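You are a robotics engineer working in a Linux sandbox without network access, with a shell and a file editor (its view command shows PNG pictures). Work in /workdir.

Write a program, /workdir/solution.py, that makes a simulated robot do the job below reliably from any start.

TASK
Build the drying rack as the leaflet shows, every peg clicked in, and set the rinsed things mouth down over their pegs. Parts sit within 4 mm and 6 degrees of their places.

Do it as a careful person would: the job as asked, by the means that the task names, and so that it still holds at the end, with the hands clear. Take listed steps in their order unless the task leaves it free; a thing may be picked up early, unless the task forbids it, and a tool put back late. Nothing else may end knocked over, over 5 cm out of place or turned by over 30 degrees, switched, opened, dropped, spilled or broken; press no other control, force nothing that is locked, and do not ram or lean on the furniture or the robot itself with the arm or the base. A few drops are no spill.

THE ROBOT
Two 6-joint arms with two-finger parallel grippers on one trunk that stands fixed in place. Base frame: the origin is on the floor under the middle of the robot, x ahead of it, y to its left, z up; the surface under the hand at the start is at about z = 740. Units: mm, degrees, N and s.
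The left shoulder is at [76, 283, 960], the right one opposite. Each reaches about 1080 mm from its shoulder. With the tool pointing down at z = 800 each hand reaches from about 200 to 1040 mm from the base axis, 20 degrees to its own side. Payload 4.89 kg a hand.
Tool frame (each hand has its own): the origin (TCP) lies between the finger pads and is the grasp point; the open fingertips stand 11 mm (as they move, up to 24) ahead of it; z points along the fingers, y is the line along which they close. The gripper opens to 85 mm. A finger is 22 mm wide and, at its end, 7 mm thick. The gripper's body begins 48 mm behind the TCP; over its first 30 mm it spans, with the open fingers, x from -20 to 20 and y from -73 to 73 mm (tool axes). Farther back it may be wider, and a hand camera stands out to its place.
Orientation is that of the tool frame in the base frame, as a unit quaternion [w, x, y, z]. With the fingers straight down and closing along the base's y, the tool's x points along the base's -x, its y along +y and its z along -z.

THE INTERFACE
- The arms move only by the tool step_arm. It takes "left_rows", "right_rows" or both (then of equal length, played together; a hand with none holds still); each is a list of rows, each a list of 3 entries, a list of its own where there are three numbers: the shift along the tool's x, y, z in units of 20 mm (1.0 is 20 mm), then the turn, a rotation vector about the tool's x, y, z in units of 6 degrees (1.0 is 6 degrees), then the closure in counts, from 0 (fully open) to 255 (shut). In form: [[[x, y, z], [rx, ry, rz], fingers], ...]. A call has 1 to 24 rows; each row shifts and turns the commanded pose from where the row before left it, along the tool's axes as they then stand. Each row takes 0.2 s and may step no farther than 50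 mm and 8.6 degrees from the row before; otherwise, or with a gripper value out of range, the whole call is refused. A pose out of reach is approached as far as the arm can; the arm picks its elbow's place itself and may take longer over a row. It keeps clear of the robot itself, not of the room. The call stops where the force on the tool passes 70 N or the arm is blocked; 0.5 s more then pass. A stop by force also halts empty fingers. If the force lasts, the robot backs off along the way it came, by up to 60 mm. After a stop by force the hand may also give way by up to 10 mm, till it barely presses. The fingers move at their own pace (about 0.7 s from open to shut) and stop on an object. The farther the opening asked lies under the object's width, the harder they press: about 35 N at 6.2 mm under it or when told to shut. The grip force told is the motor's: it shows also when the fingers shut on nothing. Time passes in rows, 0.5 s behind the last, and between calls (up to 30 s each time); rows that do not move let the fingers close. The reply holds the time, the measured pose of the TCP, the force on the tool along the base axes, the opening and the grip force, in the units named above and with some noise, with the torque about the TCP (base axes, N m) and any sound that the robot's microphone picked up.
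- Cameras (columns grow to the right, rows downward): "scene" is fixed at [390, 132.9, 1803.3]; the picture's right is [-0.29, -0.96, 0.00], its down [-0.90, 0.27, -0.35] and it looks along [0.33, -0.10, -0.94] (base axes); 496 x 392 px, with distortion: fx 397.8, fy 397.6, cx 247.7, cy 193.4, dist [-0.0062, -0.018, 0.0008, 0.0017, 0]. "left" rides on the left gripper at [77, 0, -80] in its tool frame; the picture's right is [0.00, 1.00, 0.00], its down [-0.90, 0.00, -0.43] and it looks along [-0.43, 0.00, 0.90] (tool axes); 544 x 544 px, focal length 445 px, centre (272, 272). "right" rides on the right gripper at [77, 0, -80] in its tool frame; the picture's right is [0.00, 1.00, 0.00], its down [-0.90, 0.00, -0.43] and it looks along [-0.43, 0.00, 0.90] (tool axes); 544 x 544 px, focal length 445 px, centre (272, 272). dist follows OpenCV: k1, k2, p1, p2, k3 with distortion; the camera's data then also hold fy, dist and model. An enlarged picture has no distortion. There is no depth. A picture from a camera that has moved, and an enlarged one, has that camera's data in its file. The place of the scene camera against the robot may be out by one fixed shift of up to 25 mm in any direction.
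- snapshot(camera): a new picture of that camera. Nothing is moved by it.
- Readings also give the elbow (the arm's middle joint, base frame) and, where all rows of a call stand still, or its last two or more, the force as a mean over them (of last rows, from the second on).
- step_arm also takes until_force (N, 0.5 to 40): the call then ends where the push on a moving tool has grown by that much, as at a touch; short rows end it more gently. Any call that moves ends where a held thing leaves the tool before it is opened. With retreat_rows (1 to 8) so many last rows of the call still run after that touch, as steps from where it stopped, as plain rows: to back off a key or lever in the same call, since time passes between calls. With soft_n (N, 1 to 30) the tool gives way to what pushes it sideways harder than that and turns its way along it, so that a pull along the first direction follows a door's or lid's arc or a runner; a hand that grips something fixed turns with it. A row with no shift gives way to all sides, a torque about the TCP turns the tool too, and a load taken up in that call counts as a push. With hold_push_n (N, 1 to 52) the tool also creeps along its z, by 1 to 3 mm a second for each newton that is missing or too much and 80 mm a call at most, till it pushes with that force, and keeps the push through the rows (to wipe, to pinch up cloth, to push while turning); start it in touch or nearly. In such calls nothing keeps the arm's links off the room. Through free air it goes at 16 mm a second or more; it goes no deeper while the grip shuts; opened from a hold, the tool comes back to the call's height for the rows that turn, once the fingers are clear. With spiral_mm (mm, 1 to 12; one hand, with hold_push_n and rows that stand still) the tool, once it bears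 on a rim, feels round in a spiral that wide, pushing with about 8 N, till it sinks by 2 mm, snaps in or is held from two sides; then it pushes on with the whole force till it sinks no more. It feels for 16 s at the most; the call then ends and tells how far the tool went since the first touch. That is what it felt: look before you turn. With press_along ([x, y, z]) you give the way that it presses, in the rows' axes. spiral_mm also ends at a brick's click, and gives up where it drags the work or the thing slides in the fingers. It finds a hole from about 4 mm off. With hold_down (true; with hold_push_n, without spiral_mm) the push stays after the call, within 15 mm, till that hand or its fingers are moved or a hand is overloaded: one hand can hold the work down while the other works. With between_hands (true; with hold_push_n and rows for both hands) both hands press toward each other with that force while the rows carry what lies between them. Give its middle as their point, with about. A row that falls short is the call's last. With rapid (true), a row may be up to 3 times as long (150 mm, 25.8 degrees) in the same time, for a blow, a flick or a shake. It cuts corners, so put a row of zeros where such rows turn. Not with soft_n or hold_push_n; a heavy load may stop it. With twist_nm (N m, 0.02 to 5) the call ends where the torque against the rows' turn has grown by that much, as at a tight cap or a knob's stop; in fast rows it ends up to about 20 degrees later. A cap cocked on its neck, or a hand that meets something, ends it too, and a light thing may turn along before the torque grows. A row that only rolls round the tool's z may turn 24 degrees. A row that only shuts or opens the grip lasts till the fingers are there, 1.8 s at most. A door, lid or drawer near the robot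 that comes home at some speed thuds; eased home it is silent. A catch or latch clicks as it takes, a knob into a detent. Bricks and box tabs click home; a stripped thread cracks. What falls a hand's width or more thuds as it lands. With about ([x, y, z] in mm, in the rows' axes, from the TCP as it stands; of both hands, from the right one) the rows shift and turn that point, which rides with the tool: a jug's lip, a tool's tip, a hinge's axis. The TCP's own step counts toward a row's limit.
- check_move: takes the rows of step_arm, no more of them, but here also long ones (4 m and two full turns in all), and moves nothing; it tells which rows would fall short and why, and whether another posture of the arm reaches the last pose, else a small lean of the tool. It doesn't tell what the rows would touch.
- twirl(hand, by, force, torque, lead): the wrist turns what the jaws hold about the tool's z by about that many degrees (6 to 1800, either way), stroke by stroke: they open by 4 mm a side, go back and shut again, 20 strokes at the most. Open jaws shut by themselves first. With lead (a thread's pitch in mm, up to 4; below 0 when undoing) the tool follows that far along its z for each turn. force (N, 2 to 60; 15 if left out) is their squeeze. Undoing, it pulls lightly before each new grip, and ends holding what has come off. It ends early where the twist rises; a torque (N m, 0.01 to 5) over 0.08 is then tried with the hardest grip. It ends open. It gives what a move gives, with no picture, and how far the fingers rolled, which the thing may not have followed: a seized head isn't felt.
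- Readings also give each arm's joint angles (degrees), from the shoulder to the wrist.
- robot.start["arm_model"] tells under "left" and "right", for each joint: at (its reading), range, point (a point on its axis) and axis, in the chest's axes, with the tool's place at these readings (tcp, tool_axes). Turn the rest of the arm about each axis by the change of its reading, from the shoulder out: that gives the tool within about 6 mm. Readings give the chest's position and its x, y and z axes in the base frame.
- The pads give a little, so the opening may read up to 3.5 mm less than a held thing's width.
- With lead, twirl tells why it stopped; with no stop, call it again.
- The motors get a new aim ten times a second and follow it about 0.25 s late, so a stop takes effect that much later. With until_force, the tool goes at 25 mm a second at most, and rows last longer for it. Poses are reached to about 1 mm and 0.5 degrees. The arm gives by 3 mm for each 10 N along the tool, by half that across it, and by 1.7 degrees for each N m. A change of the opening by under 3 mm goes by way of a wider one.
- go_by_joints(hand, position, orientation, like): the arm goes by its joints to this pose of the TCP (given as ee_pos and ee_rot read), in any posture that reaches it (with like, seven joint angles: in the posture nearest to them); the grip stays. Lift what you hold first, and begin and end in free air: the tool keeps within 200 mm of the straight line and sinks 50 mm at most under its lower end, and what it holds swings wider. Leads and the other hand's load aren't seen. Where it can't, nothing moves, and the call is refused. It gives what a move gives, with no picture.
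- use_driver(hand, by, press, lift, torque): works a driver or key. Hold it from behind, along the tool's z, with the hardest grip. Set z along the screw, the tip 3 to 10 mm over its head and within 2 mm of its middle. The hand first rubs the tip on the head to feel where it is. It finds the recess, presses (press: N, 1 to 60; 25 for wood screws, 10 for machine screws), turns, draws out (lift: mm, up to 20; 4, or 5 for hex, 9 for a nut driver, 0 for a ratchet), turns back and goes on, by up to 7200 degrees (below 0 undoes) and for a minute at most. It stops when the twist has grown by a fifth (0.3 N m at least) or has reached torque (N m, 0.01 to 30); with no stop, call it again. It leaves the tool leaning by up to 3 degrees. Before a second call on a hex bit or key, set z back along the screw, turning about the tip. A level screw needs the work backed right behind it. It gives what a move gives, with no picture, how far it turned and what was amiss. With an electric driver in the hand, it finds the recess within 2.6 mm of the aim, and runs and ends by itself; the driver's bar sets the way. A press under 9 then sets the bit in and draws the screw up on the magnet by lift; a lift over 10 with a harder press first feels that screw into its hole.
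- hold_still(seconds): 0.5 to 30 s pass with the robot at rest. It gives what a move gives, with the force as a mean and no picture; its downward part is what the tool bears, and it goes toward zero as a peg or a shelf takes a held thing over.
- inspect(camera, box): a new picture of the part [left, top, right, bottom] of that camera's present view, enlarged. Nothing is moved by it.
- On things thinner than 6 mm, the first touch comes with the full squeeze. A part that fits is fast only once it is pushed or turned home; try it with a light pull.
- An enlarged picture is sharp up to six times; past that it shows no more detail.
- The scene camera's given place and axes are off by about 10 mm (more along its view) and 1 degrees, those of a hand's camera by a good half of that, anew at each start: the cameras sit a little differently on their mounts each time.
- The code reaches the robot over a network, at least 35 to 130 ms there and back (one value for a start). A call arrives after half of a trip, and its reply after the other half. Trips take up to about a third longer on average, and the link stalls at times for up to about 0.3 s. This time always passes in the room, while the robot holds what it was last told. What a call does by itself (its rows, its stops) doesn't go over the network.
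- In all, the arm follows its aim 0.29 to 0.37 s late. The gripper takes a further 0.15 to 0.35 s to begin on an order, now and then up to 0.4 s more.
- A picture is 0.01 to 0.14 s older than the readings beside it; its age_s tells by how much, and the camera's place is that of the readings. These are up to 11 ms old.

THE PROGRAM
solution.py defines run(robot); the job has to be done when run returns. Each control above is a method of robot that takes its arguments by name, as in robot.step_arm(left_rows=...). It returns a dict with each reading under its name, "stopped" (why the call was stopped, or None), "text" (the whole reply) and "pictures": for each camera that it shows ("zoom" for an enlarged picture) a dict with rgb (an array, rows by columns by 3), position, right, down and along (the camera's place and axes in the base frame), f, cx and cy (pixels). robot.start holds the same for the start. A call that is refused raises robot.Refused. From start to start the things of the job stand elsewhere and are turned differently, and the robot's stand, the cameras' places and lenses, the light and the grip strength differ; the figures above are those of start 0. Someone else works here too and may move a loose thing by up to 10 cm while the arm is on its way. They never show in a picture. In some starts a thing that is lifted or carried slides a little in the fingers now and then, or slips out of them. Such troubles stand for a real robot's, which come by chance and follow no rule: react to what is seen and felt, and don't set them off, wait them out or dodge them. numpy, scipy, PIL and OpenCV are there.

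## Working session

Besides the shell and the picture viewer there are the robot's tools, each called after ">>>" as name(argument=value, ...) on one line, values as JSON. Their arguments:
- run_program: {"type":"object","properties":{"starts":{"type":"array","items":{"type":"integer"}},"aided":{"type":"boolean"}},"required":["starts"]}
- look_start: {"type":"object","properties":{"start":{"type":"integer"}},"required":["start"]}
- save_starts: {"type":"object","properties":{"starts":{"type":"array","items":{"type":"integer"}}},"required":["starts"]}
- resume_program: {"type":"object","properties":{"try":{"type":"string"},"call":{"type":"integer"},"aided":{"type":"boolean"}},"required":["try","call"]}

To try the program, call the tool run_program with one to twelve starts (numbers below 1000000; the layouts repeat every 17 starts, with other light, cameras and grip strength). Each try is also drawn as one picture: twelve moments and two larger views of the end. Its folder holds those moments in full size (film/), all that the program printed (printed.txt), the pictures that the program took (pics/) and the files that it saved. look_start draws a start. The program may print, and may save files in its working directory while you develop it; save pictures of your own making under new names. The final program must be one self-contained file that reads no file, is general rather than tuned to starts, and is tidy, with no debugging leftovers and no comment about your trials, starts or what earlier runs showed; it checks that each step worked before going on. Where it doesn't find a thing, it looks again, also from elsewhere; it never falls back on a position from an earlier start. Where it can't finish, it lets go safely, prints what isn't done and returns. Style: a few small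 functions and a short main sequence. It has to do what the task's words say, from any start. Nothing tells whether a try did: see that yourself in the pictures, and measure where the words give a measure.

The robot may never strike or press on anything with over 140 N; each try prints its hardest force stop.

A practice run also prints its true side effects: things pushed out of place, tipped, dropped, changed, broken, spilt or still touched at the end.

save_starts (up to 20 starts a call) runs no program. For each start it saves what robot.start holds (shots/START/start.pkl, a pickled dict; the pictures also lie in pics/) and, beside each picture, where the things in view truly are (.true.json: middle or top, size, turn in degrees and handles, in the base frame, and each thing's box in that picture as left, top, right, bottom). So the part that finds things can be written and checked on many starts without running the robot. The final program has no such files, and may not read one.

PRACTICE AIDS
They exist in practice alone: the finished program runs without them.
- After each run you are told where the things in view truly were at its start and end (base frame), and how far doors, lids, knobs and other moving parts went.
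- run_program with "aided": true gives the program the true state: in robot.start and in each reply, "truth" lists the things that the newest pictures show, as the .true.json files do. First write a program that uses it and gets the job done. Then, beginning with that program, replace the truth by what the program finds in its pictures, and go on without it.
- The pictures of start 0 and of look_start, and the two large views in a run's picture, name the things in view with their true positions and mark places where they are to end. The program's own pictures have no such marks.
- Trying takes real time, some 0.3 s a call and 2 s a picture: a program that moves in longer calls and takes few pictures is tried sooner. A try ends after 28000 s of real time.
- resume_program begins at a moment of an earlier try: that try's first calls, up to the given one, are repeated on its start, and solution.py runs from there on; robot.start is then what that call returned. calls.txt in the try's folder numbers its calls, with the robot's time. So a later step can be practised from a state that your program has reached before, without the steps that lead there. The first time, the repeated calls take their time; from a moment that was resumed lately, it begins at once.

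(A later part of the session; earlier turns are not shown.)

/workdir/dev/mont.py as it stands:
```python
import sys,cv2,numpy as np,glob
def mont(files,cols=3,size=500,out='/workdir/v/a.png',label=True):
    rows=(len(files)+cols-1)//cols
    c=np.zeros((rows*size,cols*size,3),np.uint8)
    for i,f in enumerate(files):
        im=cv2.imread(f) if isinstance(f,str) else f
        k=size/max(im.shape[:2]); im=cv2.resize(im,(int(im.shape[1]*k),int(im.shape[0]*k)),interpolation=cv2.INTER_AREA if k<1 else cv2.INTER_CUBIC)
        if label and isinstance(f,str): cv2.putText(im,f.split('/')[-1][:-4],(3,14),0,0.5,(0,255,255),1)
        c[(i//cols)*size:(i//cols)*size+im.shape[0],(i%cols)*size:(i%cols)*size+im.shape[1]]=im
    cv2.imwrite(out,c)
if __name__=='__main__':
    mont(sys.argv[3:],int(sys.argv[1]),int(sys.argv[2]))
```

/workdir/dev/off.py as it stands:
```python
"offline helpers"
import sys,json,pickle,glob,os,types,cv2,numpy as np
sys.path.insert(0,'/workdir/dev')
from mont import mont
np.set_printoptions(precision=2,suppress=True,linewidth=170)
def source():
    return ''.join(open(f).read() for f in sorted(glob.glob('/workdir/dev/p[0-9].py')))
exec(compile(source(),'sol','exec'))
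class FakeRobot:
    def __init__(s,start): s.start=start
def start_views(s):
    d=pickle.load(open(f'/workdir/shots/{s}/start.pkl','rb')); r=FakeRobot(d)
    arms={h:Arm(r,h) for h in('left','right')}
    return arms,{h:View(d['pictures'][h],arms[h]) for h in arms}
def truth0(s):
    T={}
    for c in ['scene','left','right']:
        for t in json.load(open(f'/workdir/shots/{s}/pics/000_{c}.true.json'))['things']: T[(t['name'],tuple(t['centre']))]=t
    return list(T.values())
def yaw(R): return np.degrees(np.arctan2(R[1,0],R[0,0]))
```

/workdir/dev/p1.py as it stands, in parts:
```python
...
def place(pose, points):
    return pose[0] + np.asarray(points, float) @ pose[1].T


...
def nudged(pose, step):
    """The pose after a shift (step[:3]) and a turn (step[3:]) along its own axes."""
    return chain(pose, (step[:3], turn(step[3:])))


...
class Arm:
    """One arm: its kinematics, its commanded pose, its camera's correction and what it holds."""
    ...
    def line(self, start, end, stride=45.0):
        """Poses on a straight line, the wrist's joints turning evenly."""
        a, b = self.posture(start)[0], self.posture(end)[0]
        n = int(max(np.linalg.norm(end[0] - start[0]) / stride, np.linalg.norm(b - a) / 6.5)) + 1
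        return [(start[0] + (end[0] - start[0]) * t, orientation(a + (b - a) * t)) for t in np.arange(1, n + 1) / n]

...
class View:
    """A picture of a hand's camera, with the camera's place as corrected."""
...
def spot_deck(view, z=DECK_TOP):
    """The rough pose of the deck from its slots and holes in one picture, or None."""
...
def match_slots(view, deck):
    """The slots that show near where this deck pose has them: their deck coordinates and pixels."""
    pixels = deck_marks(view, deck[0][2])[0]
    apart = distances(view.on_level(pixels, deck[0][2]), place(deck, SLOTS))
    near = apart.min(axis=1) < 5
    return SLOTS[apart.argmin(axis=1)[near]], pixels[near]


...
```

>>> run_program(starts=[17,18,19,20,21,22,23,24], aided=true)

```text
start 17: the program ran to its end; ended at 95 s after 67 calls; force stops 0; side effects: none; picture: runs/012_start17/film.png
truly, at the start (base frame, mm): drip tray middle [665.0, -38.0, 748.0], turned -90.0 degrees; peg deck middle [615.0, 349.0, 765.0], turned -58.0 degrees; rinsed bottle middle [878.0, -382.0, 780.0], turned -49.0 degrees; rinsed bottle middle [483.0, -270.0, 780.0], turned 140.0 degrees; rinsed bottle middle [798.0, -321.0, 784.0], turned 43.0 degrees; measuring cup middle [495.0, 12.0, 761.0], turned -170.0 degrees; yellow funnel middle [696.0, -399.0, 772.0], turned 33.0 degrees; lens pot middle [694.0, -283.0, 762.0], turned -43.0 degrees; tall peg middle [841.0, 439.0, 771.0], turned 168.0 degrees; tall peg middle [684.0, 143.0, 775.0], turned -65.0 degrees; tall peg middle [646.0, 116.0, 771.0], turned -172.0 degrees; tall peg middle [773.0, -146.0, 771.0], turned 44.0 degrees; short peg middle [850.0, 300.0, 756.0], turned -59.0 degrees; short peg middle [890.0, 357.0, 756.0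], turned 41.0 degrees; short peg middle [817.0, 381.0, 768.0], turned 80.0 degrees; job tray middle [686.0, 267.0, 749.0], turned -102.0 degrees
truly, at the end (base frame, mm): drip tray middle [665.0, -38.0, 748.0], turned -90.0 degrees; peg deck middle [667.0, -37.0, 766.0], turned -90.0 degrees; rinsed bottle middle [445.0, -407.0, 780.0], turned -134.0 degrees; rinsed bottle middle [878.0, -382.0, 780.0], turned -49.0 degrees; rinsed bottle middle [483.0, -270.0, 780.0], turned 140.0 degrees; rinsed bottle middle [798.0, -321.0, 784.0], turned 43.0 degrees; measuring cup middle [495.0, 12.0, 761.0], turned -170.0 degrees; yellow funnel middle [696.0, -399.0, 772.0], turned 33.0 degrees; lens pot middle [694.0, -283.0, 762.0], turned -43.0 degrees; tall peg middle [841.0, 439.0, 771.0], turned 168.0 degrees; tall peg middle [684.0, 143.0, 775.0], turned -66.0 degrees; tall peg middle [646.0, 116.0, 771.0], turned -172.0 degrees; tall peg middle [773.0, -146.0, 771.0], turned 44.0 degrees; short peg middle [850.0, 300.0, 756.0], turned -59.0 degrees; short peg middle [890.0, 357.0, 756.0], turned 41.0 degrees; short peg middle [817.0, 381.0, 768.0], turned 80.0 degrees
[{'name': 'peg deck', 'centre': [615.0, 349.0, 765.0], 'size': [246.0, 146.0, 38.0], 'yaw': -58.0, 'tilt': 1, 'foot_top_z': [744.0, 786.0]}]
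[650. 348. 955.] 62 None
[585. 317. 942.] 41 None
[550. 299. 905.] 29 None
[594. 394. 942.] 41 None
[618. 422. 913.] 56 None
left [-1.81  0.02 -9.72 -0.07 -0.12 -0.13] [0.94 0.98 1.09] [615.2 348.5 762. ] -58.2 0.9
8.1
None
stopped in row 9 (left hand): the force on the tool changed by as much as was asked; the commanded pose now lies on the row's line, as far along as the tool got [673.7 -38.6 794.2]
[693. -20. 955.] 14 None
[621. -20. 942.] 68 None
[582. -18. 905.] 50 None
[663. -86. 942.] 68 None
[ 696. -100.  913.] 49 None
right [ 3.17  5.9  -5.83  0.    0.32 -0.58] [0.94 0.99 1.08] [666.7 -36.9 762.9] -89.5 0.1
[{'name': 'drip tray', 'centre': [665.0, -38.0, 748.0], 'size': [256.0, 156.0, 16.0], 'yaw': -90.0, 'tilt': 0, 'foot_top_z': [740.0, 756.0]}, {'name': 'peg deck', 'centre': [667.0, -37.0, 766.0], 'size': [246.0, 146.0, 38.0], 'yaw': -90.0, 'tilt': 2, 'foot_top_z': [744.0, 788.0]}]
None None None None None None

start 18: the program ran to its end; ended at 99 s after 77 calls; force stops 0; side effects: none; picture: runs/012_start18/film.png
truly, at the start (base frame, mm): drip tray middle [615.0, -88.0, 748.0], turned -90.0 degrees; peg deck middle [502.0, 252.0, 765.0], turned -59.0 degrees; rinsed bottle middle [456.0, -382.0, 780.0], turned -82.0 degrees; rinsed bottle middle [448.0, -100.0, 780.0], turned -17.0 degrees; rinsed bottle middle [461.0, -235.0, 780.0], turned -126.0 degrees; rinsed bottle middle [687.0, -532.0, 780.0], turned 82.0 degrees; measuring cup middle [692.0, -313.0, 765.0], turned 76.0 degrees; yellow funnel middle [640.0, -404.0, 772.0], turned 120.0 degrees; lens pot middle [840.0, -476.0, 758.0], turned 138.0 degrees; tall peg middle [766.0, 320.0, 765.0], turned -79.0 degrees; tall peg middle [813.0, 193.0, 749.0], turned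 -74.0 degrees; tall peg middle [826.0, 222.0, 771.0], turned 98.0 degrees; tall peg middle [741.0, 141.0, 775.0], turned 169.0 degrees; short peg middle [760.0, 365.0, 756.0], turned -128.0 degrees; short peg middle [806.0, 155.0, 756.0], turned 16.0 degrees; short peg middle [844.0, 155.0, 756.0], turned 40.0 degrees
truly, at the end (base frame, mm): drip tray middle [615.0, -88.0, 748.0], turned -90.0 degrees; peg deck middle [616.0, -88.0, 763.0], turned -90.0 degrees; rinsed bottle middle [456.0, -382.0, 780.0], turned -82.0 degrees; rinsed bottle middle [448.0, -100.0, 780.0], turned -17.0 degrees; rinsed bottle middle [461.0, -235.0, 780.0], turned -126.0 degrees; rinsed bottle middle [687.0, -532.0, 780.0], turned 82.0 degrees; measuring cup middle [692.0, -313.0, 765.0], turned 76.0 degrees; yellow funnel middle [640.0, -404.0, 772.0], turned 120.0 degrees; lens pot middle [840.0, -476.0, 758.0], turned 138.0 degrees; tall peg middle [766.0, 321.0, 765.0], turned -78.0 degrees; tall peg middle [813.0, 193.0, 749.0], turned -74.0 degrees; tall peg middle [826.0, 222.0, 771.0], turned 98.0 degrees; tall peg middle [741.0, 141.0, 775.0], turned 169.0 degrees; short peg middle [760.0, 365.0, 756.0], turned -128.0 degrees; short peg middle [806.0, 155.0, 756.0], turned 16.0 degrees; short peg middle [844.0, 155.0, 756.0], turned 40.0 degrees
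[{'name': 'peg deck', 'centre': [502.0, 252.0, 765.0], 'size': [246.0, 146.0, 38.0], 'yaw': -59.0, 'tilt': 3, 'foot_top_z': [740.0, 790.0]}]
[543. 243. 955.] 59 None
[473. 228. 942.] 29 None
[435. 218. 905.] 18 None
[500. 301. 942.] 29 None
[529. 322. 913.] 43 None
left [-3.38 -7.84 -7.6   0.03 -0.26  0.46] [0.96 0.98 1.07] [501.2 252.  762. ] -59.1 1.7
8.2
None
stopped in row 10 (left hand): the force on the tool changed by as much as was asked; the commanded pose now lies on the row's line, as far along as the tool got [622.2 -88.2 789.5]
[644. -71. 955.] 40 None
[571. -69. 942.] 55 None
[532. -66. 905.] 43 None
[ 612. -136.  942.] 55 None
[ 644. -151.  913.] 54 None
right [-0.43 -2.25  1.39 -0.45  0.3   0.5 ] [0.97 0.98 1.05] [615.5 -87.  759.6] -90.3 0.2
[{'name': 'drip tray', 'centre': [615.0, -88.0, 748.0], 'size': [256.0, 156.0, 16.0], 'yaw': -90.0, 'tilt': 0, 'foot_top_z': [740.0, 756.0]}, {'name': 'peg deck', 'centre': [616.0, -88.0, 763.0], 'size': [246.0, 146.0, 38.0], 'yaw': -90.0, 'tilt': 0, 'foot_top_z': [744.0, 782.0]}]
None None None None None None

start 19: the program ran to its end; ended at 105 s after 72 calls; force stops 0; side effects: none; picture: runs/012_start19/film.png
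truly, at the start (base frame, mm): drip tray middle [715.0, -88.0, 748.0], turned -90.0 degrees; peg deck middle [602.0, 247.0, 765.0], turned 13.0 degrees; rinsed bottle middle [675.0, -547.0, 780.0], turned 153.0 degrees; rinsed bottle middle [609.0, -360.0, 784.0], turned -155.0 degrees; rinsed bottle middle [750.0, -375.0, 784.0], turned -166.0 degrees; rinsed bottle middle [701.0, -327.0, 784.0], turned 63.0 degrees; measuring cup middle [573.0, -148.0, 761.0], turned 46.0 degrees; yellow funnel middle [948.0, -388.0, 768.0], turned -131.0 degrees; lens pot middle [465.0, -108.0, 758.0], turned -95.0 degrees; tall peg middle [851.0, 389.0, 749.0], turned 2.0 degrees; tall peg middle [940.0, 196.0, 771.0], turned 98.0 degrees; tall peg middle [662.0, 108.0, 775.0], turned -45.0 degrees; tall peg middle [892.0, 199.0, 771.0], turned -135.0 degrees; short peg middle [928.0, 149.0, 756.0], turned -47.0 degrees; short peg middle [872.0, 381.0, 756.0], turned 132.0 degrees; short peg middle [825.0, -136.0, 756.0], turned 179.0 degrees
truly, at the end (base frame, mm): drip tray middle [715.0, -88.0, 748.0], turned -90.0 degrees; peg deck middle [716.0, -89.0, 763.0], turned -90.0 degrees; rinsed bottle middle [675.0, -547.0, 780.0], turned 153.0 degrees; rinsed bottle middle [609.0, -360.0, 784.0], turned -155.0 degrees; rinsed bottle middle [750.0, -375.0, 784.0], turned -166.0 degrees; rinsed bottle middle [701.0, -327.0, 784.0], turned 63.0 degrees; measuring cup middle [573.0, -148.0, 761.0], turned 46.0 degrees; yellow funnel middle [948.0, -388.0, 768.0], turned -131.0 degrees; lens pot middle [465.0, -108.0, 758.0], turned -95.0 degrees; tall peg middle [851.0, 389.0, 749.0], turned 2.0 degrees; tall peg middle [940.0, 196.0, 771.0], turned 98.0 degrees; tall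 peg middle [662.0, 108.0, 775.0], turned -45.0 degrees; tall peg middle [892.0, 199.0, 771.0], turned -135.0 degrees; short peg middle [928.0, 149.0, 756.0], turned -47.0 degrees; short peg middle [872.0, 381.0, 756.0], turned 132.0 degrees; short peg middle [825.0, -136.0, 756.0], turned 179.0 degrees
[{'name': 'peg deck', 'centre': [602.0, 247.0, 765.0], 'size': [246.0, 146.0, 38.0], 'yaw': 13.0, 'tilt': 2, 'foot_top_z': [740.0, 790.0]}]
[632. 230. 955.] 60 None
[561. 213. 942.] 42 None
[524. 202. 905.] 31 None
[586. 287. 942.] 42 None
[615. 309. 913.] 55 None
left [ 4.48  0.42  2.34 -0.26  0.2   1.15] [1.02 0.97 1.01] [601.7 247.2 761.8] 11.6 2.4
8.0
None
stopped in row 10 (left hand): the force on the tool changed by as much as was asked; the commanded pose now lies on the row's line, as far along as the tool got [722.3 -89.2 789.2]
[745. -73. 955.] 0 None
[673. -66. 942.] 64 None
[634. -60. 905.] 50 None
[ 708. -135.  942.] 64 None
[ 740. -153.  913.] 44 None
right [ 1.44 -2.14 -2.92 -0.69 -0.19  1.21] [1.   0.97 1.02] [715.3 -88.6 759.9] -90.5 0.3
[{'name': 'drip tray', 'centre': [715.0, -88.0, 748.0], 'size': [256.0, 156.0, 16.0], 'yaw': -90.0, 'tilt': 0, 'foot_top_z': [740.0, 756.0]}, {'name': 'peg deck', 'centre': [716.0, -89.0, 763.0], 'size': [246.0, 146.0, 38.0], 'yaw': -90.0, 'tilt': 0, 'foot_top_z': [744.0, 782.0]}]
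None None None None None None

start 20: the program crashed; ended at 20 s after 16 calls; force stops 0; side effects: none; picture: runs/012_start20/film.png
truly, at the start (base frame, mm): drip tray middle [615.0, -88.0, 748.0], turned -90.0 degrees; peg deck middle [581.0, 288.0, 765.0], turned 88.0 degrees; rinsed bottle middle [488.0, -215.0, 780.0], turned -21.0 degrees; rinsed bottle middle [861.0, -391.0, 780.0], turned 74.0 degrees; rinsed bottle middle [737.0, -530.0, 780.0], turned -27.0 degrees; rinsed bottle middle [354.0, -288.0, 780.0], turned -116.0 degrees; measuring cup middle [650.0, -273.0, 765.0], turned -13.0 degrees; yellow funnel middle [428.0, -324.0, 768.0], turned 153.0 degrees; lens pot middle [647.0, -525.0, 758.0], turned -157.0 degrees; tall peg middle [553.0, 94.0, 783.0], turned -8.0 degrees; tall peg middle [836.0, 224.0, 771.0], turned 85.0 degrees; tall peg middle [767.0, 401.0, 771.0], turned 179.0 degrees; tall peg middle [516.0, 134.0, 775.0], turned 36.0 degrees; short peg middle [739.0, 158.0, 762.0], turned 31.0 degrees; short peg middle [771.0, 326.0, 760.0], turned -40.0 degrees; short peg middle [728.0, 229.0, 774.0], turned 37.0 degrees
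truly, at the end (base frame, mm): drip tray middle [615.0, -88.0, 748.0], turned -90.0 degrees; peg deck middle [581.0, 288.0, 765.0], turned 88.0 degrees; rinsed bottle middle [488.0, -215.0, 780.0], turned -21.0 degrees; rinsed bottle middle [861.0, -391.0, 780.0], turned 74.0 degrees; rinsed bottle middle [737.0, -530.0, 780.0], turned -27.0 degrees; rinsed bottle middle [354.0, -288.0, 780.0], turned -116.0 degrees; measuring cup middle [650.0, -273.0, 765.0], turned -13.0 degrees; yellow funnel middle [428.0, -324.0, 768.0], turned 153.0 degrees; lens pot middle [647.0, -525.0, 758.0], turned -157.0 degrees; tall peg middle [553.0, 94.0, 783.0], turned -8.0 degrees; tall peg middle [836.0, 224.0, 771.0], turned 85.0 degrees; tall peg middle [767.0, 401.0, 771.0], turned 179.0 degrees; short peg middle [771.0, 326.0, 760.0], turned -40.0 degrees; short peg middle [728.0, 229.0, 774.0], turned 37.0 degrees; job tray middle [635.0, -363.0, 746.0], turned -78.0 degrees; leaflet middle [884.0, -96.0, 873.0], turned -80.0 degrees
[{'name': 'peg deck', 'centre': [581.0, 288.0, 765.0], 'size': [246.0, 146.0, 38.0], 'yaw': 88.0, 'tilt': 1, 'foot_top_z': [744.0, 786.0]}]
[609. 284. 955.] 67 None
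[540. 261. 942.] 36 None
[503. 247. 905.] 25 None
[559. 337. 942.] 36 None
[586. 361. 913.] 51 None
left [ 0.75  2.01  5.82 -0.09 -0.43 -0.68] [0.98 0.98 1.04] [580.3 287.7 762.8] 88.7 0.5
Traceback (most recent call last):
  File "solution.py", line 334, in run
    L.move(shifted(g,90*Z)); L.move(g,stride=20); print(L.fingers(0))
    ~~~~~~^^^^^^^^^^^^^^^^^
  File "solution.py", line 139, in move
    return play({self: self.path(*waypoints, stride=stride)}, **options)
  File "solution.py", line 169, in play
    reply = next(iter(paths)).robot.step_arm(**rows, **options)
Refused: row 1 steps farther than a row can; nothing moved

start 21: the program ran to its end; ended at 92 s after 67 calls; force stops 0; side effects: none; picture: runs/012_start21/film.png
truly, at the start (base frame, mm): drip tray middle [477.0, -132.0, 748.0], turned -2.0 degrees; peg deck middle [562.0, 240.0, 765.0], turned 159.0 degrees; rinsed bottle middle [683.0, -341.0, 784.0], turned 52.0 degrees; rinsed bottle middle [740.0, -321.0, 784.0], turned -5.0 degrees; rinsed bottle middle [688.0, -493.0, 784.0], turned 1.0 degrees; rinsed bottle middle [666.0, -422.0, 784.0], turned 92.0 degrees; measuring cup middle [481.0, -290.0, 761.0], turned -74.0 degrees; yellow funnel middle [961.0, -438.0, 768.0], turned 55.0 degrees; lens pot middle [602.0, -424.0, 762.0], turned -98.0 degrees; tall peg middle [842.0, 330.0, 771.0], turned 23.0 degrees; tall peg middle [596.0, 103.0, 775.0], turned -159.0 degrees; tall peg middle [829.0, 117.0, 771.0], turned -44.0 degrees; tall peg middle [534.0, 83.0, 775.0], turned 129.0 degrees; short peg middle [893.0, 224.0, 756.0], turned -58.0 degrees; short peg middle [710.0, 350.0, 756.0], turned -43.0 degrees; short peg middle [714.0, -114.0, 756.0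], turned -150.0 degrees
truly, at the end (base frame, mm): drip tray middle [477.0, -132.0, 748.0], turned -2.0 degrees; peg deck middle [478.0, -131.0, 763.0], turned -2.0 degrees; rinsed bottle middle [683.0, -341.0, 784.0], turned 52.0 degrees; rinsed bottle middle [740.0, -321.0, 784.0], turned -5.0 degrees; rinsed bottle middle [688.0, -493.0, 784.0], turned 1.0 degrees; rinsed bottle middle [666.0, -422.0, 784.0], turned 92.0 degrees; measuring cup middle [481.0, -290.0, 761.0], turned -74.0 degrees; yellow funnel middle [961.0, -438.0, 768.0], turned 55.0 degrees; lens pot middle [602.0, -424.0, 762.0], turned -98.0 degrees; tall peg middle [842.0, 330.0, 771.0], turned 23.0 degrees; tall peg middle [596.0, 103.0, 775.0], turned -159.0 degrees; tall peg middle [829.0, 117.0, 771.0], turned -44.0 degrees; tall peg middle [534.0, 83.0, 775.0], turned 129.0 degrees; short peg middle [893.0, 224.0, 756.0], turned -58.0 degrees; short peg middle [710.0, 350.0, 756.0], turned -43.0 degrees; short peg middle [714.0, -114.0, 756.0], turned -150.0 degrees
[{'name': 'peg deck', 'centre': [562.0, 240.0, 765.0], 'size': [246.0, 146.0, 38.0], 'yaw': 159.0, 'tilt': 1, 'foot_top_z': [744.0, 786.0]}]
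[593. 227. 955.] 67 None
[523. 211. 942.] 37 None
[485. 201. 905.] 26 None
[549. 284. 942.] 37 None
[578. 306. 913.] 51 None
left [ 3.   -2.36  4.64 -0.19 -0.09  0.37] [1.   0.99 1.01] [562.  240.3 762.4] 158.8 0.8
8.0
None
stopped in row 10 (left hand): the force on the tool changed by as much as was asked; the commanded pose now lies on the row's line, as far along as the tool got [ 477.5 -124.9  789.9]
[ 505. -113.  955.] 63 None
[ 432. -115.  942.] 33 None
[ 393. -116.  905.] 22 None
[ 477. -180.  942.] 33 None
[ 510. -193.  913.] 47 None
right [ 2.02  3.56 -0.94  0.62 -0.28 -0.63] [1.04 0.98 0.98] [ 478.8 -131.2  760. ] -1.9 0.3
[{'name': 'drip tray', 'centre': [477.0, -132.0, 748.0], 'size': [256.0, 156.0, 16.0], 'yaw': -2.0, 'tilt': 0, 'foot_top_z': [740.0, 756.0]}, {'name': 'peg deck', 'centre': [478.0, -131.0, 763.0], 'size': [246.0, 146.0, 38.0], 'yaw': -2.0, 'tilt': 0, 'foot_top_z': [744.0, 782.0]}]
None None None None None None

start 22: the program crashed; ended at 23 s after 16 calls; force stops 0; side effects: none; picture: runs/012_start22/film.png
truly, at the start (base frame, mm): drip tray middle [615.0, 12.0, 748.0], turned -90.0 degrees; peg deck middle [570.0, 446.0, 765.0], turned 108.0 degrees; rinsed bottle middle [645.0, -248.0, 784.0], turned 75.0 degrees; rinsed bottle middle [803.0, -300.0, 780.0], turned 119.0 degrees; rinsed bottle middle [526.0, -449.0, 780.0], turned -18.0 degrees; rinsed bottle middle [717.0, -381.0, 780.0], turned -65.0 degrees; measuring cup middle [398.0, -291.0, 761.0], turned -4.0 degrees; yellow funnel middle [429.0, -3.0, 768.0], turned -97.0 degrees; lens pot middle [448.0, -231.0, 758.0], turned 83.0 degrees; tall peg middle [758.0, 477.0, 771.0], turned -38.0 degrees; tall peg middle [721.0, 115.0, 771.0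], turned -140.0 degrees; tall peg middle [812.0, 262.0, 771.0], turned -7.0 degrees; tall peg middle [474.0, 83.0, 771.0], turned -71.0 degrees; short peg middle [609.0, 247.0, 760.0], turned 57.0 degrees; short peg middle [592.0, 176.0, 747.0], turned 157.0 degrees; short peg middle [565.0, 247.0, 760.0], turned -105.0 degrees
truly, at the end (base frame, mm): drip tray middle [615.0, 12.0, 748.0], turned -90.0 degrees; peg deck middle [570.0, 446.0, 765.0], turned 108.0 degrees; rinsed bottle middle [645.0, -248.0, 784.0], turned 75.0 degrees; rinsed bottle middle [803.0, -300.0, 780.0], turned 119.0 degrees; rinsed bottle middle [526.0, -449.0, 780.0], turned -18.0 degrees; rinsed bottle middle [717.0, -381.0, 780.0], turned -65.0 degrees; measuring cup middle [398.0, -291.0, 761.0], turned -4.0 degrees; yellow funnel middle [429.0, -3.0, 768.0], turned -97.0 degrees; lens pot middle [448.0, -231.0, 758.0], turned 83.0 degrees; tall peg middle [721.0, 115.0, 771.0], turned -140.0 degrees; tall peg middle [812.0, 262.0, 771.0], turned -7.0 degrees; tall peg middle [474.0, 83.0, 771.0], turned -71.0 degrees; short peg middle [609.0, 247.0, 760.0], turned 57.0 degrees; short peg middle [592.0, 176.0, 747.0], turned 157.0 degrees; short peg middle [565.0, 247.0, 760.0], turned -105.0 degrees; leaflet middle [877.0, -36.0, 873.0], turned -90.0 degrees
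[{'name': 'peg deck', 'centre': [570.0, 446.0, 765.0], 'size': [246.0, 146.0, 38.0], 'yaw': 108.0, 'tilt': 0, 'foot_top_z': [746.0, 784.0]}]
[602. 455. 955.] 64 None
[543. 412. 942.] 33 None
[512. 388. 905.] 22 None
[538. 490. 942.] 33 None
[556. 522. 913.] 47 None
left [-3.62 -5.34  4.36 -0.5  -0.43  0.26] [0.97 0.97 1.06] [569.8 446.4 762.3] 107.7 0.1
Traceback (most recent call last):
  File "solution.py", line 334, in run
    L.move(shifted(g,90*Z)); L.move(g,stride=20); print(L.fingers(0))
    ~~~~~~^^^^^^^^^^^^^^^^^
  File "solution.py", line 139, in move
    return play({self: self.path(*waypoints, stride=stride)}, **options)
  File "solution.py", line 169, in play
    reply = next(iter(paths)).robot.step_arm(**rows, **options)
Refused: row 1 steps farther than a row can; nothing moved

start 23: the program ran to its end; ended at 95 s after 72 calls; force stops 0; side effects: none; picture: runs/012_start23/film.png
truly, at the start (base frame, mm): drip tray middle [615.0, -38.0, 748.0], turned -90.0 degrees; peg deck middle [586.0, 321.0, 764.0], turned -76.0 degrees; rinsed bottle middle [560.0, -409.0, 784.0], turned 172.0 degrees; rinsed bottle middle [817.0, -387.0, 780.0], turned -42.0 degrees; rinsed bottle middle [539.0, -289.0, 784.0], turned -134.0 degrees; rinsed bottle middle [739.0, -303.0, 784.0], turned -148.0 degrees; measuring cup middle [631.0, -305.0, 765.0], turned 117.0 degrees; yellow funnel middle [464.0, -393.0, 768.0], turned 65.0 degrees; lens pot middle [411.0, -277.0, 758.0], turned -55.0 degrees; tall peg middle [797.0, 224.0, 771.0], turned -160.0 degrees; tall peg middle [531.0, 179.0, 753.0], turned 64.0 degrees; tall peg middle [789.0, 428.0, 771.0], turned -26.0 degrees; tall peg middle [837.0, 276.0, 771.0], turned 112.0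 degrees; short peg middle [786.0, 388.0, 756.0], turned 65.0 degrees; short peg middle [781.0, 311.0, 756.0], turned -65.0 degrees; short peg middle [461.0, 67.0, 756.0], turned 62.0 degrees
truly, at the end (base frame, mm): drip tray middle [615.0, -38.0, 748.0], turned -90.0 degrees; peg deck middle [616.0, -38.0, 763.0], turned -90.0 degrees; rinsed bottle middle [560.0, -409.0, 784.0], turned 172.0 degrees; rinsed bottle middle [817.0, -387.0, 780.0], turned -42.0 degrees; rinsed bottle middle [539.0, -289.0, 784.0], turned -134.0 degrees; rinsed bottle middle [739.0, -303.0, 784.0], turned -148.0 degrees; measuring cup middle [631.0, -305.0, 765.0], turned 117.0 degrees; yellow funnel middle [464.0, -393.0, 768.0], turned 65.0 degrees; lens pot middle [411.0, -277.0, 758.0], turned -55.0 degrees; tall peg middle [797.0, 224.0, 771.0], turned -160.0 degrees; tall peg middle [531.0, 179.0, 753.0], turned 64.0 degrees; tall peg middle [789.0, 428.0, 771.0], turned -26.0 degrees; tall peg middle [837.0, 276.0, 771.0], turned 112.0 degrees; short peg middle [786.0, 388.0, 756.0], turned 65.0 degrees; short peg middle [781.0, 311.0, 756.0], turned -65.0 degrees; short peg middle [461.0, 67.0, 756.0], turned 62.0 degrees
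[{'name': 'peg deck', 'centre': [586.0, 321.0, 764.0], 'size': [246.0, 146.0, 38.0], 'yaw': -76.0, 'tilt': 1, 'foot_top_z': [744.0, 785.0]}]
[606. 320. 955.] 66 None
[539. 292. 942.] 35 None
[503. 276. 905.] 24 None
[553. 369. 942.] 35 None
[578. 395. 913.] 49 None
left [-2.98  4.77 10.36 -0.65 -0.18 -0.19] [0.94 0.98 1.1 ] [585.8 321.1 762.2] -75.0 0.5
8.0
None
stopped in row 9 (left hand): the force on the tool changed by as much as was asked; the commanded pose now lies on the row's line, as far along as the tool got [622.1 -37.6 794.1]
[643. -19. 955.] 32 None
[570. -21. 942.] 60 None
[531. -21. 905.] 47 None
[615. -86. 942.] 60 None
[648. -99. 913.] 54 None
right [-7.14  6.22  9.8   0.52  0.18  0.39] [0.98 0.98 1.05] [615.6 -37.5 759.9] -89.7 0.2
[{'name': 'drip tray', 'centre': [615.0, -38.0, 748.0], 'size': [256.0, 156.0, 16.0], 'yaw': -90.0, 'tilt': 0, 'foot_top_z': [740.0, 756.0]}, {'name': 'peg deck', 'centre': [616.0, -38.0, 763.0], 'size': [246.0, 146.0, 38.0], 'yaw': -90.0, 'tilt': 0, 'foot_top_z': [744.0, 782.0]}]
None None None None None None

start 24: the program crashed; ended at 56 s after 36 calls; force stops 0; side effects: none; picture: runs/012_start24/film.png
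truly, at the start (base frame, mm): drip tray middle [665.0, -138.0, 748.0], turned -90.0 degrees; peg deck middle [585.0, 226.0, 765.0], turned -27.0 degrees; rinsed bottle middle [663.0, -568.0, 780.0], turned 61.0 degrees; rinsed bottle middle [492.0, -167.0, 780.0], turned -123.0 degrees; rinsed bottle middle [847.0, -578.0, 780.0], turned -19.0 degrees; rinsed bottle middle [875.0, -439.0, 780.0], turned -66.0 degrees; measuring cup middle [406.0, -327.0, 761.0], turned -28.0 degrees; yellow funnel middle [516.0, -313.0, 768.0], turned 23.0 degrees; lens pot middle [601.0, -425.0, 762.0], turned -167.0 degrees; tall peg middle [751.0, 351.0, 771.0], turned -12.0 degrees; tall peg middle [895.0, 178.0, 771.0], turned -137.0 degrees; tall peg middle [820.0, 176.0, 771.0], turned 91.0 degrees; tall peg middle [539.0, -3.0, 771.0], turned -127.0 degrees; short peg middle [867.0, 310.0, 756.0], turned -26.0 degrees; short peg middle [769.0, -83.0, 756.0], turned 29.0 degrees; short peg middle [877.0, 124.0, 756.0], turned 112.0 degrees
truly, at the end (base frame, mm): drip tray middle [665.0, -138.0, 748.0], turned -90.0 degrees; peg deck middle [666.0, -138.0, 763.0], turned -90.0 degrees; rinsed bottle middle [663.0, -568.0, 780.0], turned 61.0 degrees; rinsed bottle middle [492.0, -167.0, 780.0], turned -123.0 degrees; measuring cup middle [406.0, -327.0, 761.0], turned -28.0 degrees; yellow funnel middle [516.0, -313.0, 768.0], turned 23.0 degrees; lens pot middle [601.0, -425.0, 762.0], turned -167.0 degrees; tall peg middle [751.0, 351.0, 771.0], turned -12.0 degrees; tall peg middle [895.0, 178.0, 771.0], turned -137.0 degrees; tall peg middle [820.0, 176.0, 771.0], turned 91.0 degrees; tall peg middle [539.0, -3.0, 771.0], turned -127.0 degrees; short peg middle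 [867.0, 310.0, 756.0], turned -26.0 degrees; short peg middle [769.0, -83.0, 756.0], turned 29.0 degrees; short peg middle [877.0, 124.0, 756.0], turned 112.0 degrees; leaflet middle [927.0, -138.0, 873.0], turned -95.0 degrees; job tray middle [685.0, -413.0, 746.0], turned 0.0 degrees
[{'name': 'peg deck', 'centre': [585.0, 226.0, 765.0], 'size': [246.0, 146.0, 38.0], 'yaw': -27.0, 'tilt': 1, 'foot_top_z': [744.0, 785.0]}]
[614. 210. 955.] 62 None
[543. 195. 942.] 40 None
[505. 186. 905.] 29 None
[571. 268. 942.] 40 None
[600. 289. 913.] 55 None
left [ 3.94  1.06 -1.33 -0.33  0.03  0.78] [0.97 0.97 1.07] [584.7 226.7 761.6] -27.1 0.7
8.1
None
stopped in row 10 (left hand): the force on the tool changed by as much as was asked; the commanded pose now lies on the row's line, as far along as the tool got [ 671.8 -139.   787.8]
[ 695. -124.  955.] 34 None
[ 624. -114.  942.] 59 None
[ 585. -108.  905.] 46 None
[ 657. -185.  942.] 59 None
[ 688. -204.  913.] 54 None
Traceback (most recent call last):
  File "solution.py", line 342, in run
    TAG[0]='calR'; calib(R,goal[0]); print([t for t in R.reply['truth'] if t['name'] in('peg deck','drip tray')])
                   ~~~~~^^^^^^^^^^^
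  File "solution.py", line 317, in calib
    deck=calibrate(arm,views); print(arm.name,arm.lens.round(2),arm.balance.round(2),deck[0].round(1),np.degrees(np.arctan2(deck[1][1,0],deck[1][0,0])).round(1),angle(deck[1][:,2],Z).round(1))
  File "solution.py", line 297, in calibrate
    raise Trouble("the pictures of the deck disagree")
<run_path>.Trouble: the pictures of the deck disagree
```

```bash
cd /workdir; sed -i 's|np.linalg.norm(b - a) / 6.5)) + 1|np.abs(b - a).sum() / 8.2)) + 1|' dev/p1.py; cat dev/p1.py dev/c1.py > solution.py
cat >> dev/off.py <<'EOF'
class FakeArm:
    def __init__(s,v,base):
        s.name=v['hand']; s.lens=v['lens']; s.balance=v['balance']; s.reply=v['reply']
    read=Arm.read; pose=Arm.pose
def load(path,fix=True):
    "views of a collection run; with fix, each with its hand's final lens"
    d=pickle.load(open(path+'/data.pkl','rb')); out=[]
    last={}
    for v in d['views']: last[v['hand']]=(v['lens'],v['balance'])
    for v in d['views']:
        a=FakeArm(v,None)
        if fix: a.lens,a.balance=last[v['hand']]
        w=View(v['pic'],a); w.tag=v['tag']; w.truth=v['truth']; w.hand=v['hand']; w.raw=v['pic']['rgb']; out.append(w)
    return d['start'],out
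def bgr(v): return np.ascontiguousarray(np.clip(v.rgb,0,255).astype(np.uint8)[...,::-1])
EOF
cat > /tmp/a.py <<'EOF'
exec(open('/workdir/dev/off.py').read())
st,V=load('runs/012_start24')
ims=[]
for v in V:
    if v.tag=='calR':
        d=spot_deck(v); im=bgr(v)
        s,p=match_slots(v,d)
        for q in p: cv2.circle(im,tuple(q.round().astype(int)),2,(0,0,255),-1)
        print(d[0],yaw(d[1]),len(s)); ims.append(im)
mont(ims,3,544)
EOF
python /tmp/a.py
```

```text
[ 671.46 -138.72  760.  ] -90.23557595000874 10
[ 670.67 -136.57  760.  ] -90.27517383133133 13
[ 672.82 -141.55  760.  ] -90.28650314970294 13
[ 668.27 -137.42  760.  ] -90.60351788879197 13
[ 671.81 -132.24  760.  ] -90.37265811028705 13
```

View /workdir/v/a.png

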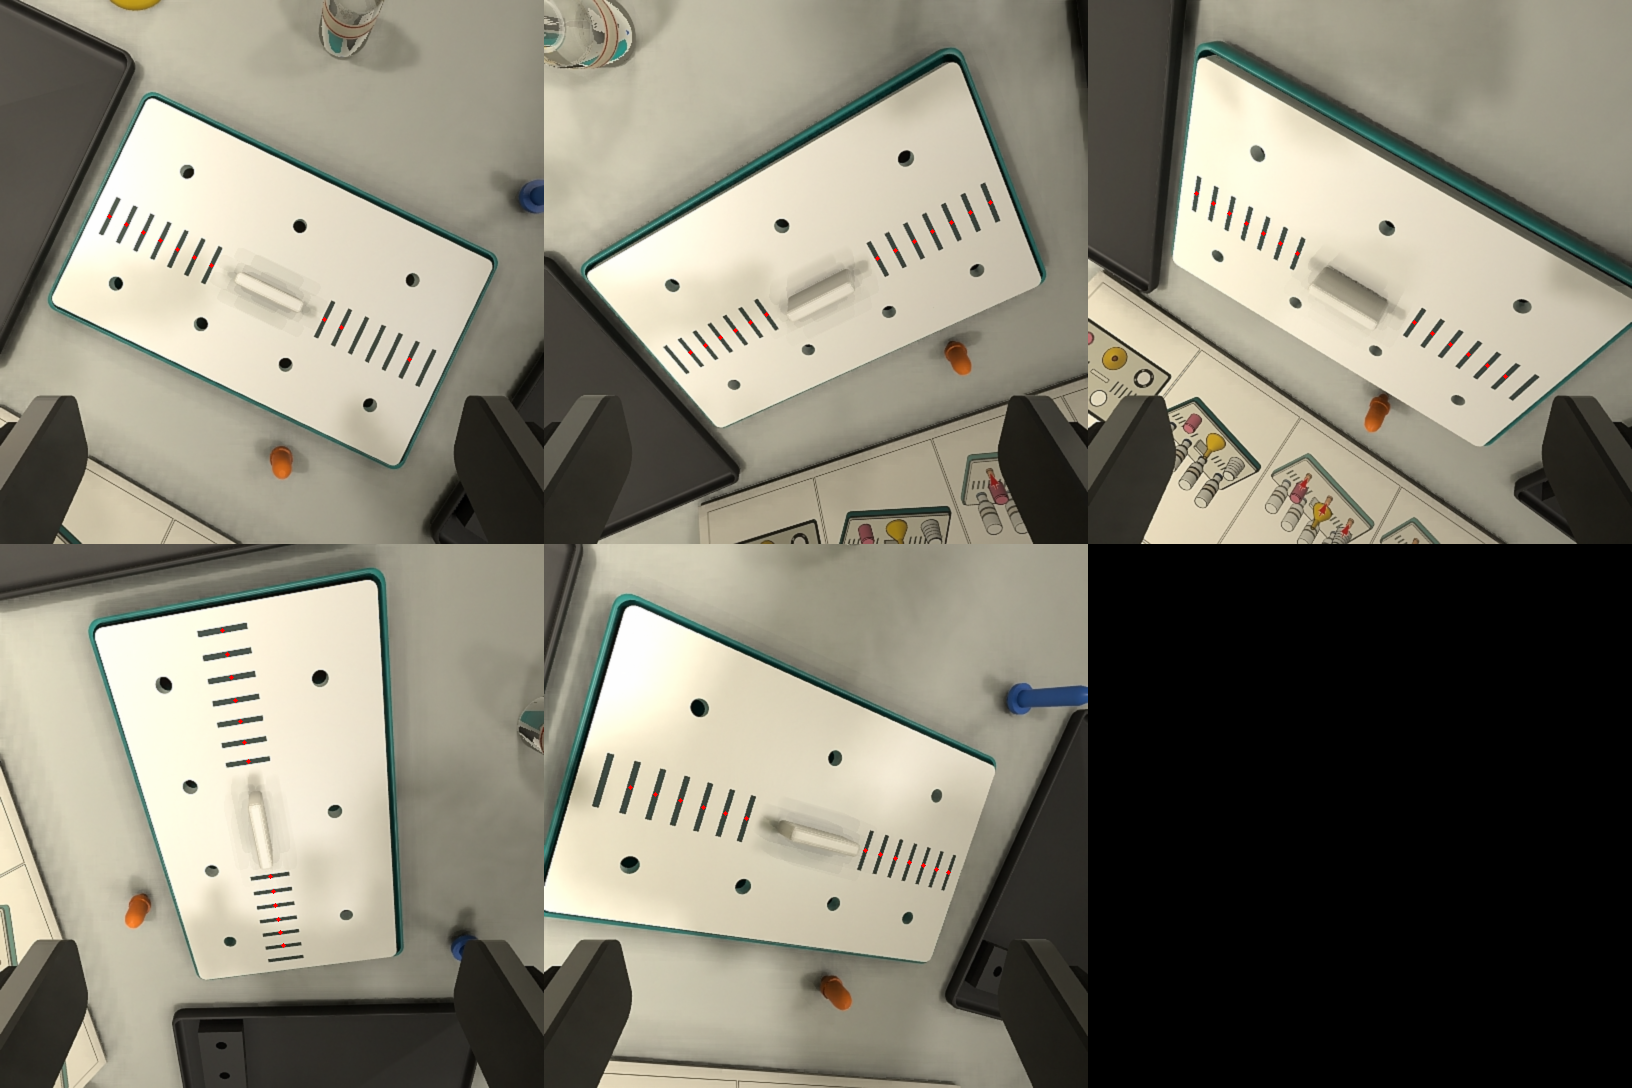

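```bash
cd /workdir; cat > /tmp/a.py <<'EOF'
exec(open('/workdir/dev/off.py').read())
def test(path,tag):
    st,V=load(path,False)
    views=[v for v in V if v.tag==tag]
    if not views: return
    seen = [(view, deck) for view in views if (deck := spot_deck(view))]
    matches = [(view, *match_slots(view, deck)) for view, deck in seen]
    def misses(x):
        deck = nudged(seen[0][1], x[6:])
        parts = [(view.pixels(place(deck, slots), nudged(view.stated, x[:6])) - pixels).ravel() for view, slots, pixels in matches]
        return np.concatenate(parts + [x[:3] / 100, x[3:6] / 10, x[9:10]])
    fit = least_squares(misses, least_squares(misses, np.zeros(12)).x, loss="cauchy", f_scale=0.5)
    i=0; out=[]
    for view, slots, pixels in matches:
        r=fit.fun[i:i+2*len(slots)].reshape(-1,2); i+=2*len(slots); out.append((len(slots),r.mean(0).round(2).tolist(),r.std(0).round(2).max()))
    print(path,tag,np.median(abs(fit.fun)).round(2),fit.x[:6],out)
for p in sorted(glob.glob('runs/01[12]_*')):
    for t in('calL','calR'): test(p,t)
d=pickle.load(open('runs/012_start24/data.pkl','rb'))
for v in d['views']:
    if v['tag']=='calR': print({k:x for k,x in v['pic'].items() if k!='rgb'}, v['reply']['right_ee_pos'])
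EOF
python /tmp/a.py | sed 's/np.float64//g'
```

```text
runs/011_start26 calL 0.07 [  2.9    0.18 -11.58  -0.43  -0.46  -1.17] [(14, [-0.09, -0.0], (0.09)), (14, [-0.02, 0.06], (0.09)), (12, [1.91, -5.57], (6.31)), (13, [0.05, 0.05], (0.09)), (14, [-0.0, 0.02], (0.15))]
runs/011_start26 calR 0.08 [ 4.07 -1.47 -6.51 -0.73 -0.34  0.2 ] [(14, [-0.08, 0.12], (0.1)), (14, [-0.05, -0.05], (0.13)), (14, [0.06, 0.1], (0.14)), (13, [0.03, -0.08], (0.18)), (14, [0.07, -0.09], (0.11))]
runs/011_start27 calL 0.08 [ 3.72 -1.04  4.95 -0.53  0.02 -0.17] [(14, [0.08, -0.0], (0.08)), (14, [-0.05, 0.11], (0.11)), (14, [0.08, -0.18], (0.58)), (14, [0.03, 0.1], (0.12)), (13, [-0.04, -0.06], (0.12))]
runs/011_start27 calR 0.11 [-1.27  4.02  3.87  0.05  0.14  0.47] [(14, [0.19, -0.27], (0.09)), (14, [-0.12, 0.0], (0.13)), (14, [0.13, 0.18], (0.19)), (14, [-0.12, -0.04], (0.16)), (14, [-0.07, 0.15], (0.13))]
runs/012_start17 calL 0.14 [-1.81  0.02 -9.72 -0.07 -0.12 -0.13] [(14, [-0.06, -0.04], (0.26)), (14, [-0.03, 0.14], (0.1)), (14, [0.0, -0.41], (0.26)), (14, [0.06, 0.21], (0.18)), (12, [0.01, 0.0], (0.12))]
runs/012_start17 calR 0.11 [ 3.17  5.9  -5.83  0.    0.32 -0.58] [(14, [-0.18, 0.29], (0.09)), (14, [-0.08, -0.14], (0.14)), (13, [-0.03, 0.02], (0.11)), (14, [0.09, -0.12], (0.14)), (14, [0.22, -0.01], (0.13))]
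runs/012_start18 calL 0.1 [-3.38 -7.84 -7.6   0.03 -0.26  0.46] [(14, [-0.42, -0.01], (0.07)), (14, [0.19, -0.03], (0.21)), (14, [0.02, 0.1], (0.12)), (14, [0.09, -0.16], (0.14)), (14, [0.02, 0.06], (0.11))]
runs/012_start18 calR 0.13 [-0.43 -2.25  1.39 -0.45  0.3   0.5 ] [(14, [-0.02, -0.14], (0.13)), (14, [0.22, 0.17], (0.08)), (14, [0.03, -0.04], (0.12)), (14, [-0.05, 0.2], (0.17)), (14, [-0.19, -0.26], (0.19))]
runs/012_start19 calL 0.1 [ 4.48  0.42  2.34 -0.26  0.2   1.15] [(14, [0.08, -0.05], (0.06)), (14, [-0.03, -0.09], (0.16)), (13, [0.07, -0.29], (0.14)), (14, [-0.04, 0.13], (0.2)), (14, [-0.08, 0.47], (0.2))]
runs/012_start19 calR 0.14 [ 1.44 -2.14 -2.92 -0.69 -0.19  1.21] [(14, [0.18, 0.11], (0.15)), (14, [-0.12, 0.03], (0.11)), (13, [0.05, 0.7], (0.21)), (14, [-0.1, -0.19], (0.11)), (14, [-0.01, -0.2], (0.08))]
runs/012_start20 calL 0.16 [ 0.75  2.01  5.82 -0.09 -0.43 -0.68] [(14, [-0.02, -0.15], (0.16)), (14, [-0.16, 0.13], (0.12)), (14, [-0.1, 1.08], (0.14)), (14, [0.02, 0.04], (0.17)), (14, [0.31, -0.51], (0.18))]
runs/012_start21 calL 0.12 [ 3.   -2.36  4.64 -0.19 -0.09  0.37] [(14, [0.05, -0.06], (0.61)), (14, [-0.09, 0.15], (0.17)), (13, [-0.01, -0.1], (0.15)), (14, [0.03, 0.16], (0.18)), (14, [0.07, -0.1], (0.08))]
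runs/012_start21 calR 0.1 [ 2.02  3.56 -0.94  0.62 -0.28 -0.63] [(14, [-0.35, -0.06], (0.13)), (14, [0.19, -0.0], (0.1)), (13, [0.03, -0.16], (0.14)), (14, [0.07, 0.27], (0.14)), (14, [-0.03, -0.04], (0.16))]
runs/012_start22 calL 0.1 [-3.62 -5.34  4.36 -0.5  -0.43  0.26] [(14, [-0.13, 0.01], (0.08)), (14, [0.17, -0.0], (0.08)), (9, [0.04, -0.29], (0.09)), (14, [0.09, -0.05], (0.14)), (14, [-0.14, 0.22], (0.09))]
runs/012_start23 calL 0.08 [-2.98  4.77 10.36 -0.65 -0.18 -0.19] [(10, [-0.37, -0.18], (0.15)), (13, [0.09, 0.02], (0.07)), (10, [-0.08, 0.3], (0.25)), (14, [0.08, -0.08], (0.08)), (14, [0.06, 0.06], (0.13))]
runs/012_start23 calR 0.14 [-7.14  6.22  9.8   0.52  0.18  0.39] [(13, [0.35, -0.14], (0.15)), (14, [-0.13, 0.05], (0.14)), (14, [0.0, -0.1], (0.14)), (13, [-0.51, -0.02], (0.61)), (10, [0.02, 0.38], (0.14))]
runs/012_start24 calL 0.12 [ 3.94  1.06 -1.33 -0.33  0.03  0.78] [(14, [-0.01, 0.08], (0.12)), (14, [-0.06, 0.1], (0.08)), (14, [0.13, -0.26], (0.33)), (14, [0.04, 0.13], (0.13)), (14, [-0.05, -0.1], (0.19))]
runs/012_start24 calR 1.42 [-36.64 -17.86  -5.88  -4.22   7.1    4.27] [(10, [0.26, -8.22], (5.73)), (13, [-3.23, -0.13], (2.81)), (13, [2.44, 0.86], (3.32)), (13, [-0.09, -1.34], (2.62)), (13, [1.67, -8.69], (6.54))]
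{'position': array([ 664.3, -141.7, 1059. ]), 'right': array([-0.43,  0.9 ,  0.  ]), 'down': array([0.9 , 0.43, 0.  ]), 'along': array([ 0.,  0., -1.]), 'f': 445.0, 'cx': 272.0, 'cy': 272.0, 'age_s': 0.044} [695.9, -126.2, 954.3]
{'position': array([ 557.7,  -76.4, 1023.3]), 'right': array([ 0.5 ,  0.87, -0.  ]), 'down': array([ 0.78, -0.45,  0.43]), 'along': array([ 0.37, -0.21, -0.9 ]), 'f': 445.0, 'cx': 272.0, 'cy': 272.0, 'age_s': 0.029} [624.2, -114.1, 943.6]
{'position': array([ 494. , -118.8,  969.8]), 'right': array([-0.35,  0.86, -0.37]), 'down': array([0.69, 0.5 , 0.52]), 'along': array([ 0.63, -0.07, -0.77]), 'f': 445.0, 'cx': 272.0, 'cy': 272.0, 'age_s': 0.025} [584.4, -108.4, 907.2]
{'position': array([ 645.9, -260.8, 1022.9]), 'right': array([-0.99,  0.17,  0.  ]), 'down': array([0.15, 0.89, 0.43]), 'along': array([ 0.07,  0.43, -0.9 ]), 'f': 445.0, 'cx': 272.0, 'cy': 272.0, 'age_s': 0.013} [658.2, -184.4, 943.4]
{'position': array([ 649.9, -261.4, 1002.3]), 'right': array([-0.3 ,  0.86,  0.42]), 'down': array([0.95, 0.24, 0.19]), 'along': array([ 0.06,  0.45, -0.89]), 'f': 445.0, 'cx': 272.0, 'cy': 272.0, 'age_s': 0.046} [688.9, -204.6, 915.4]
```

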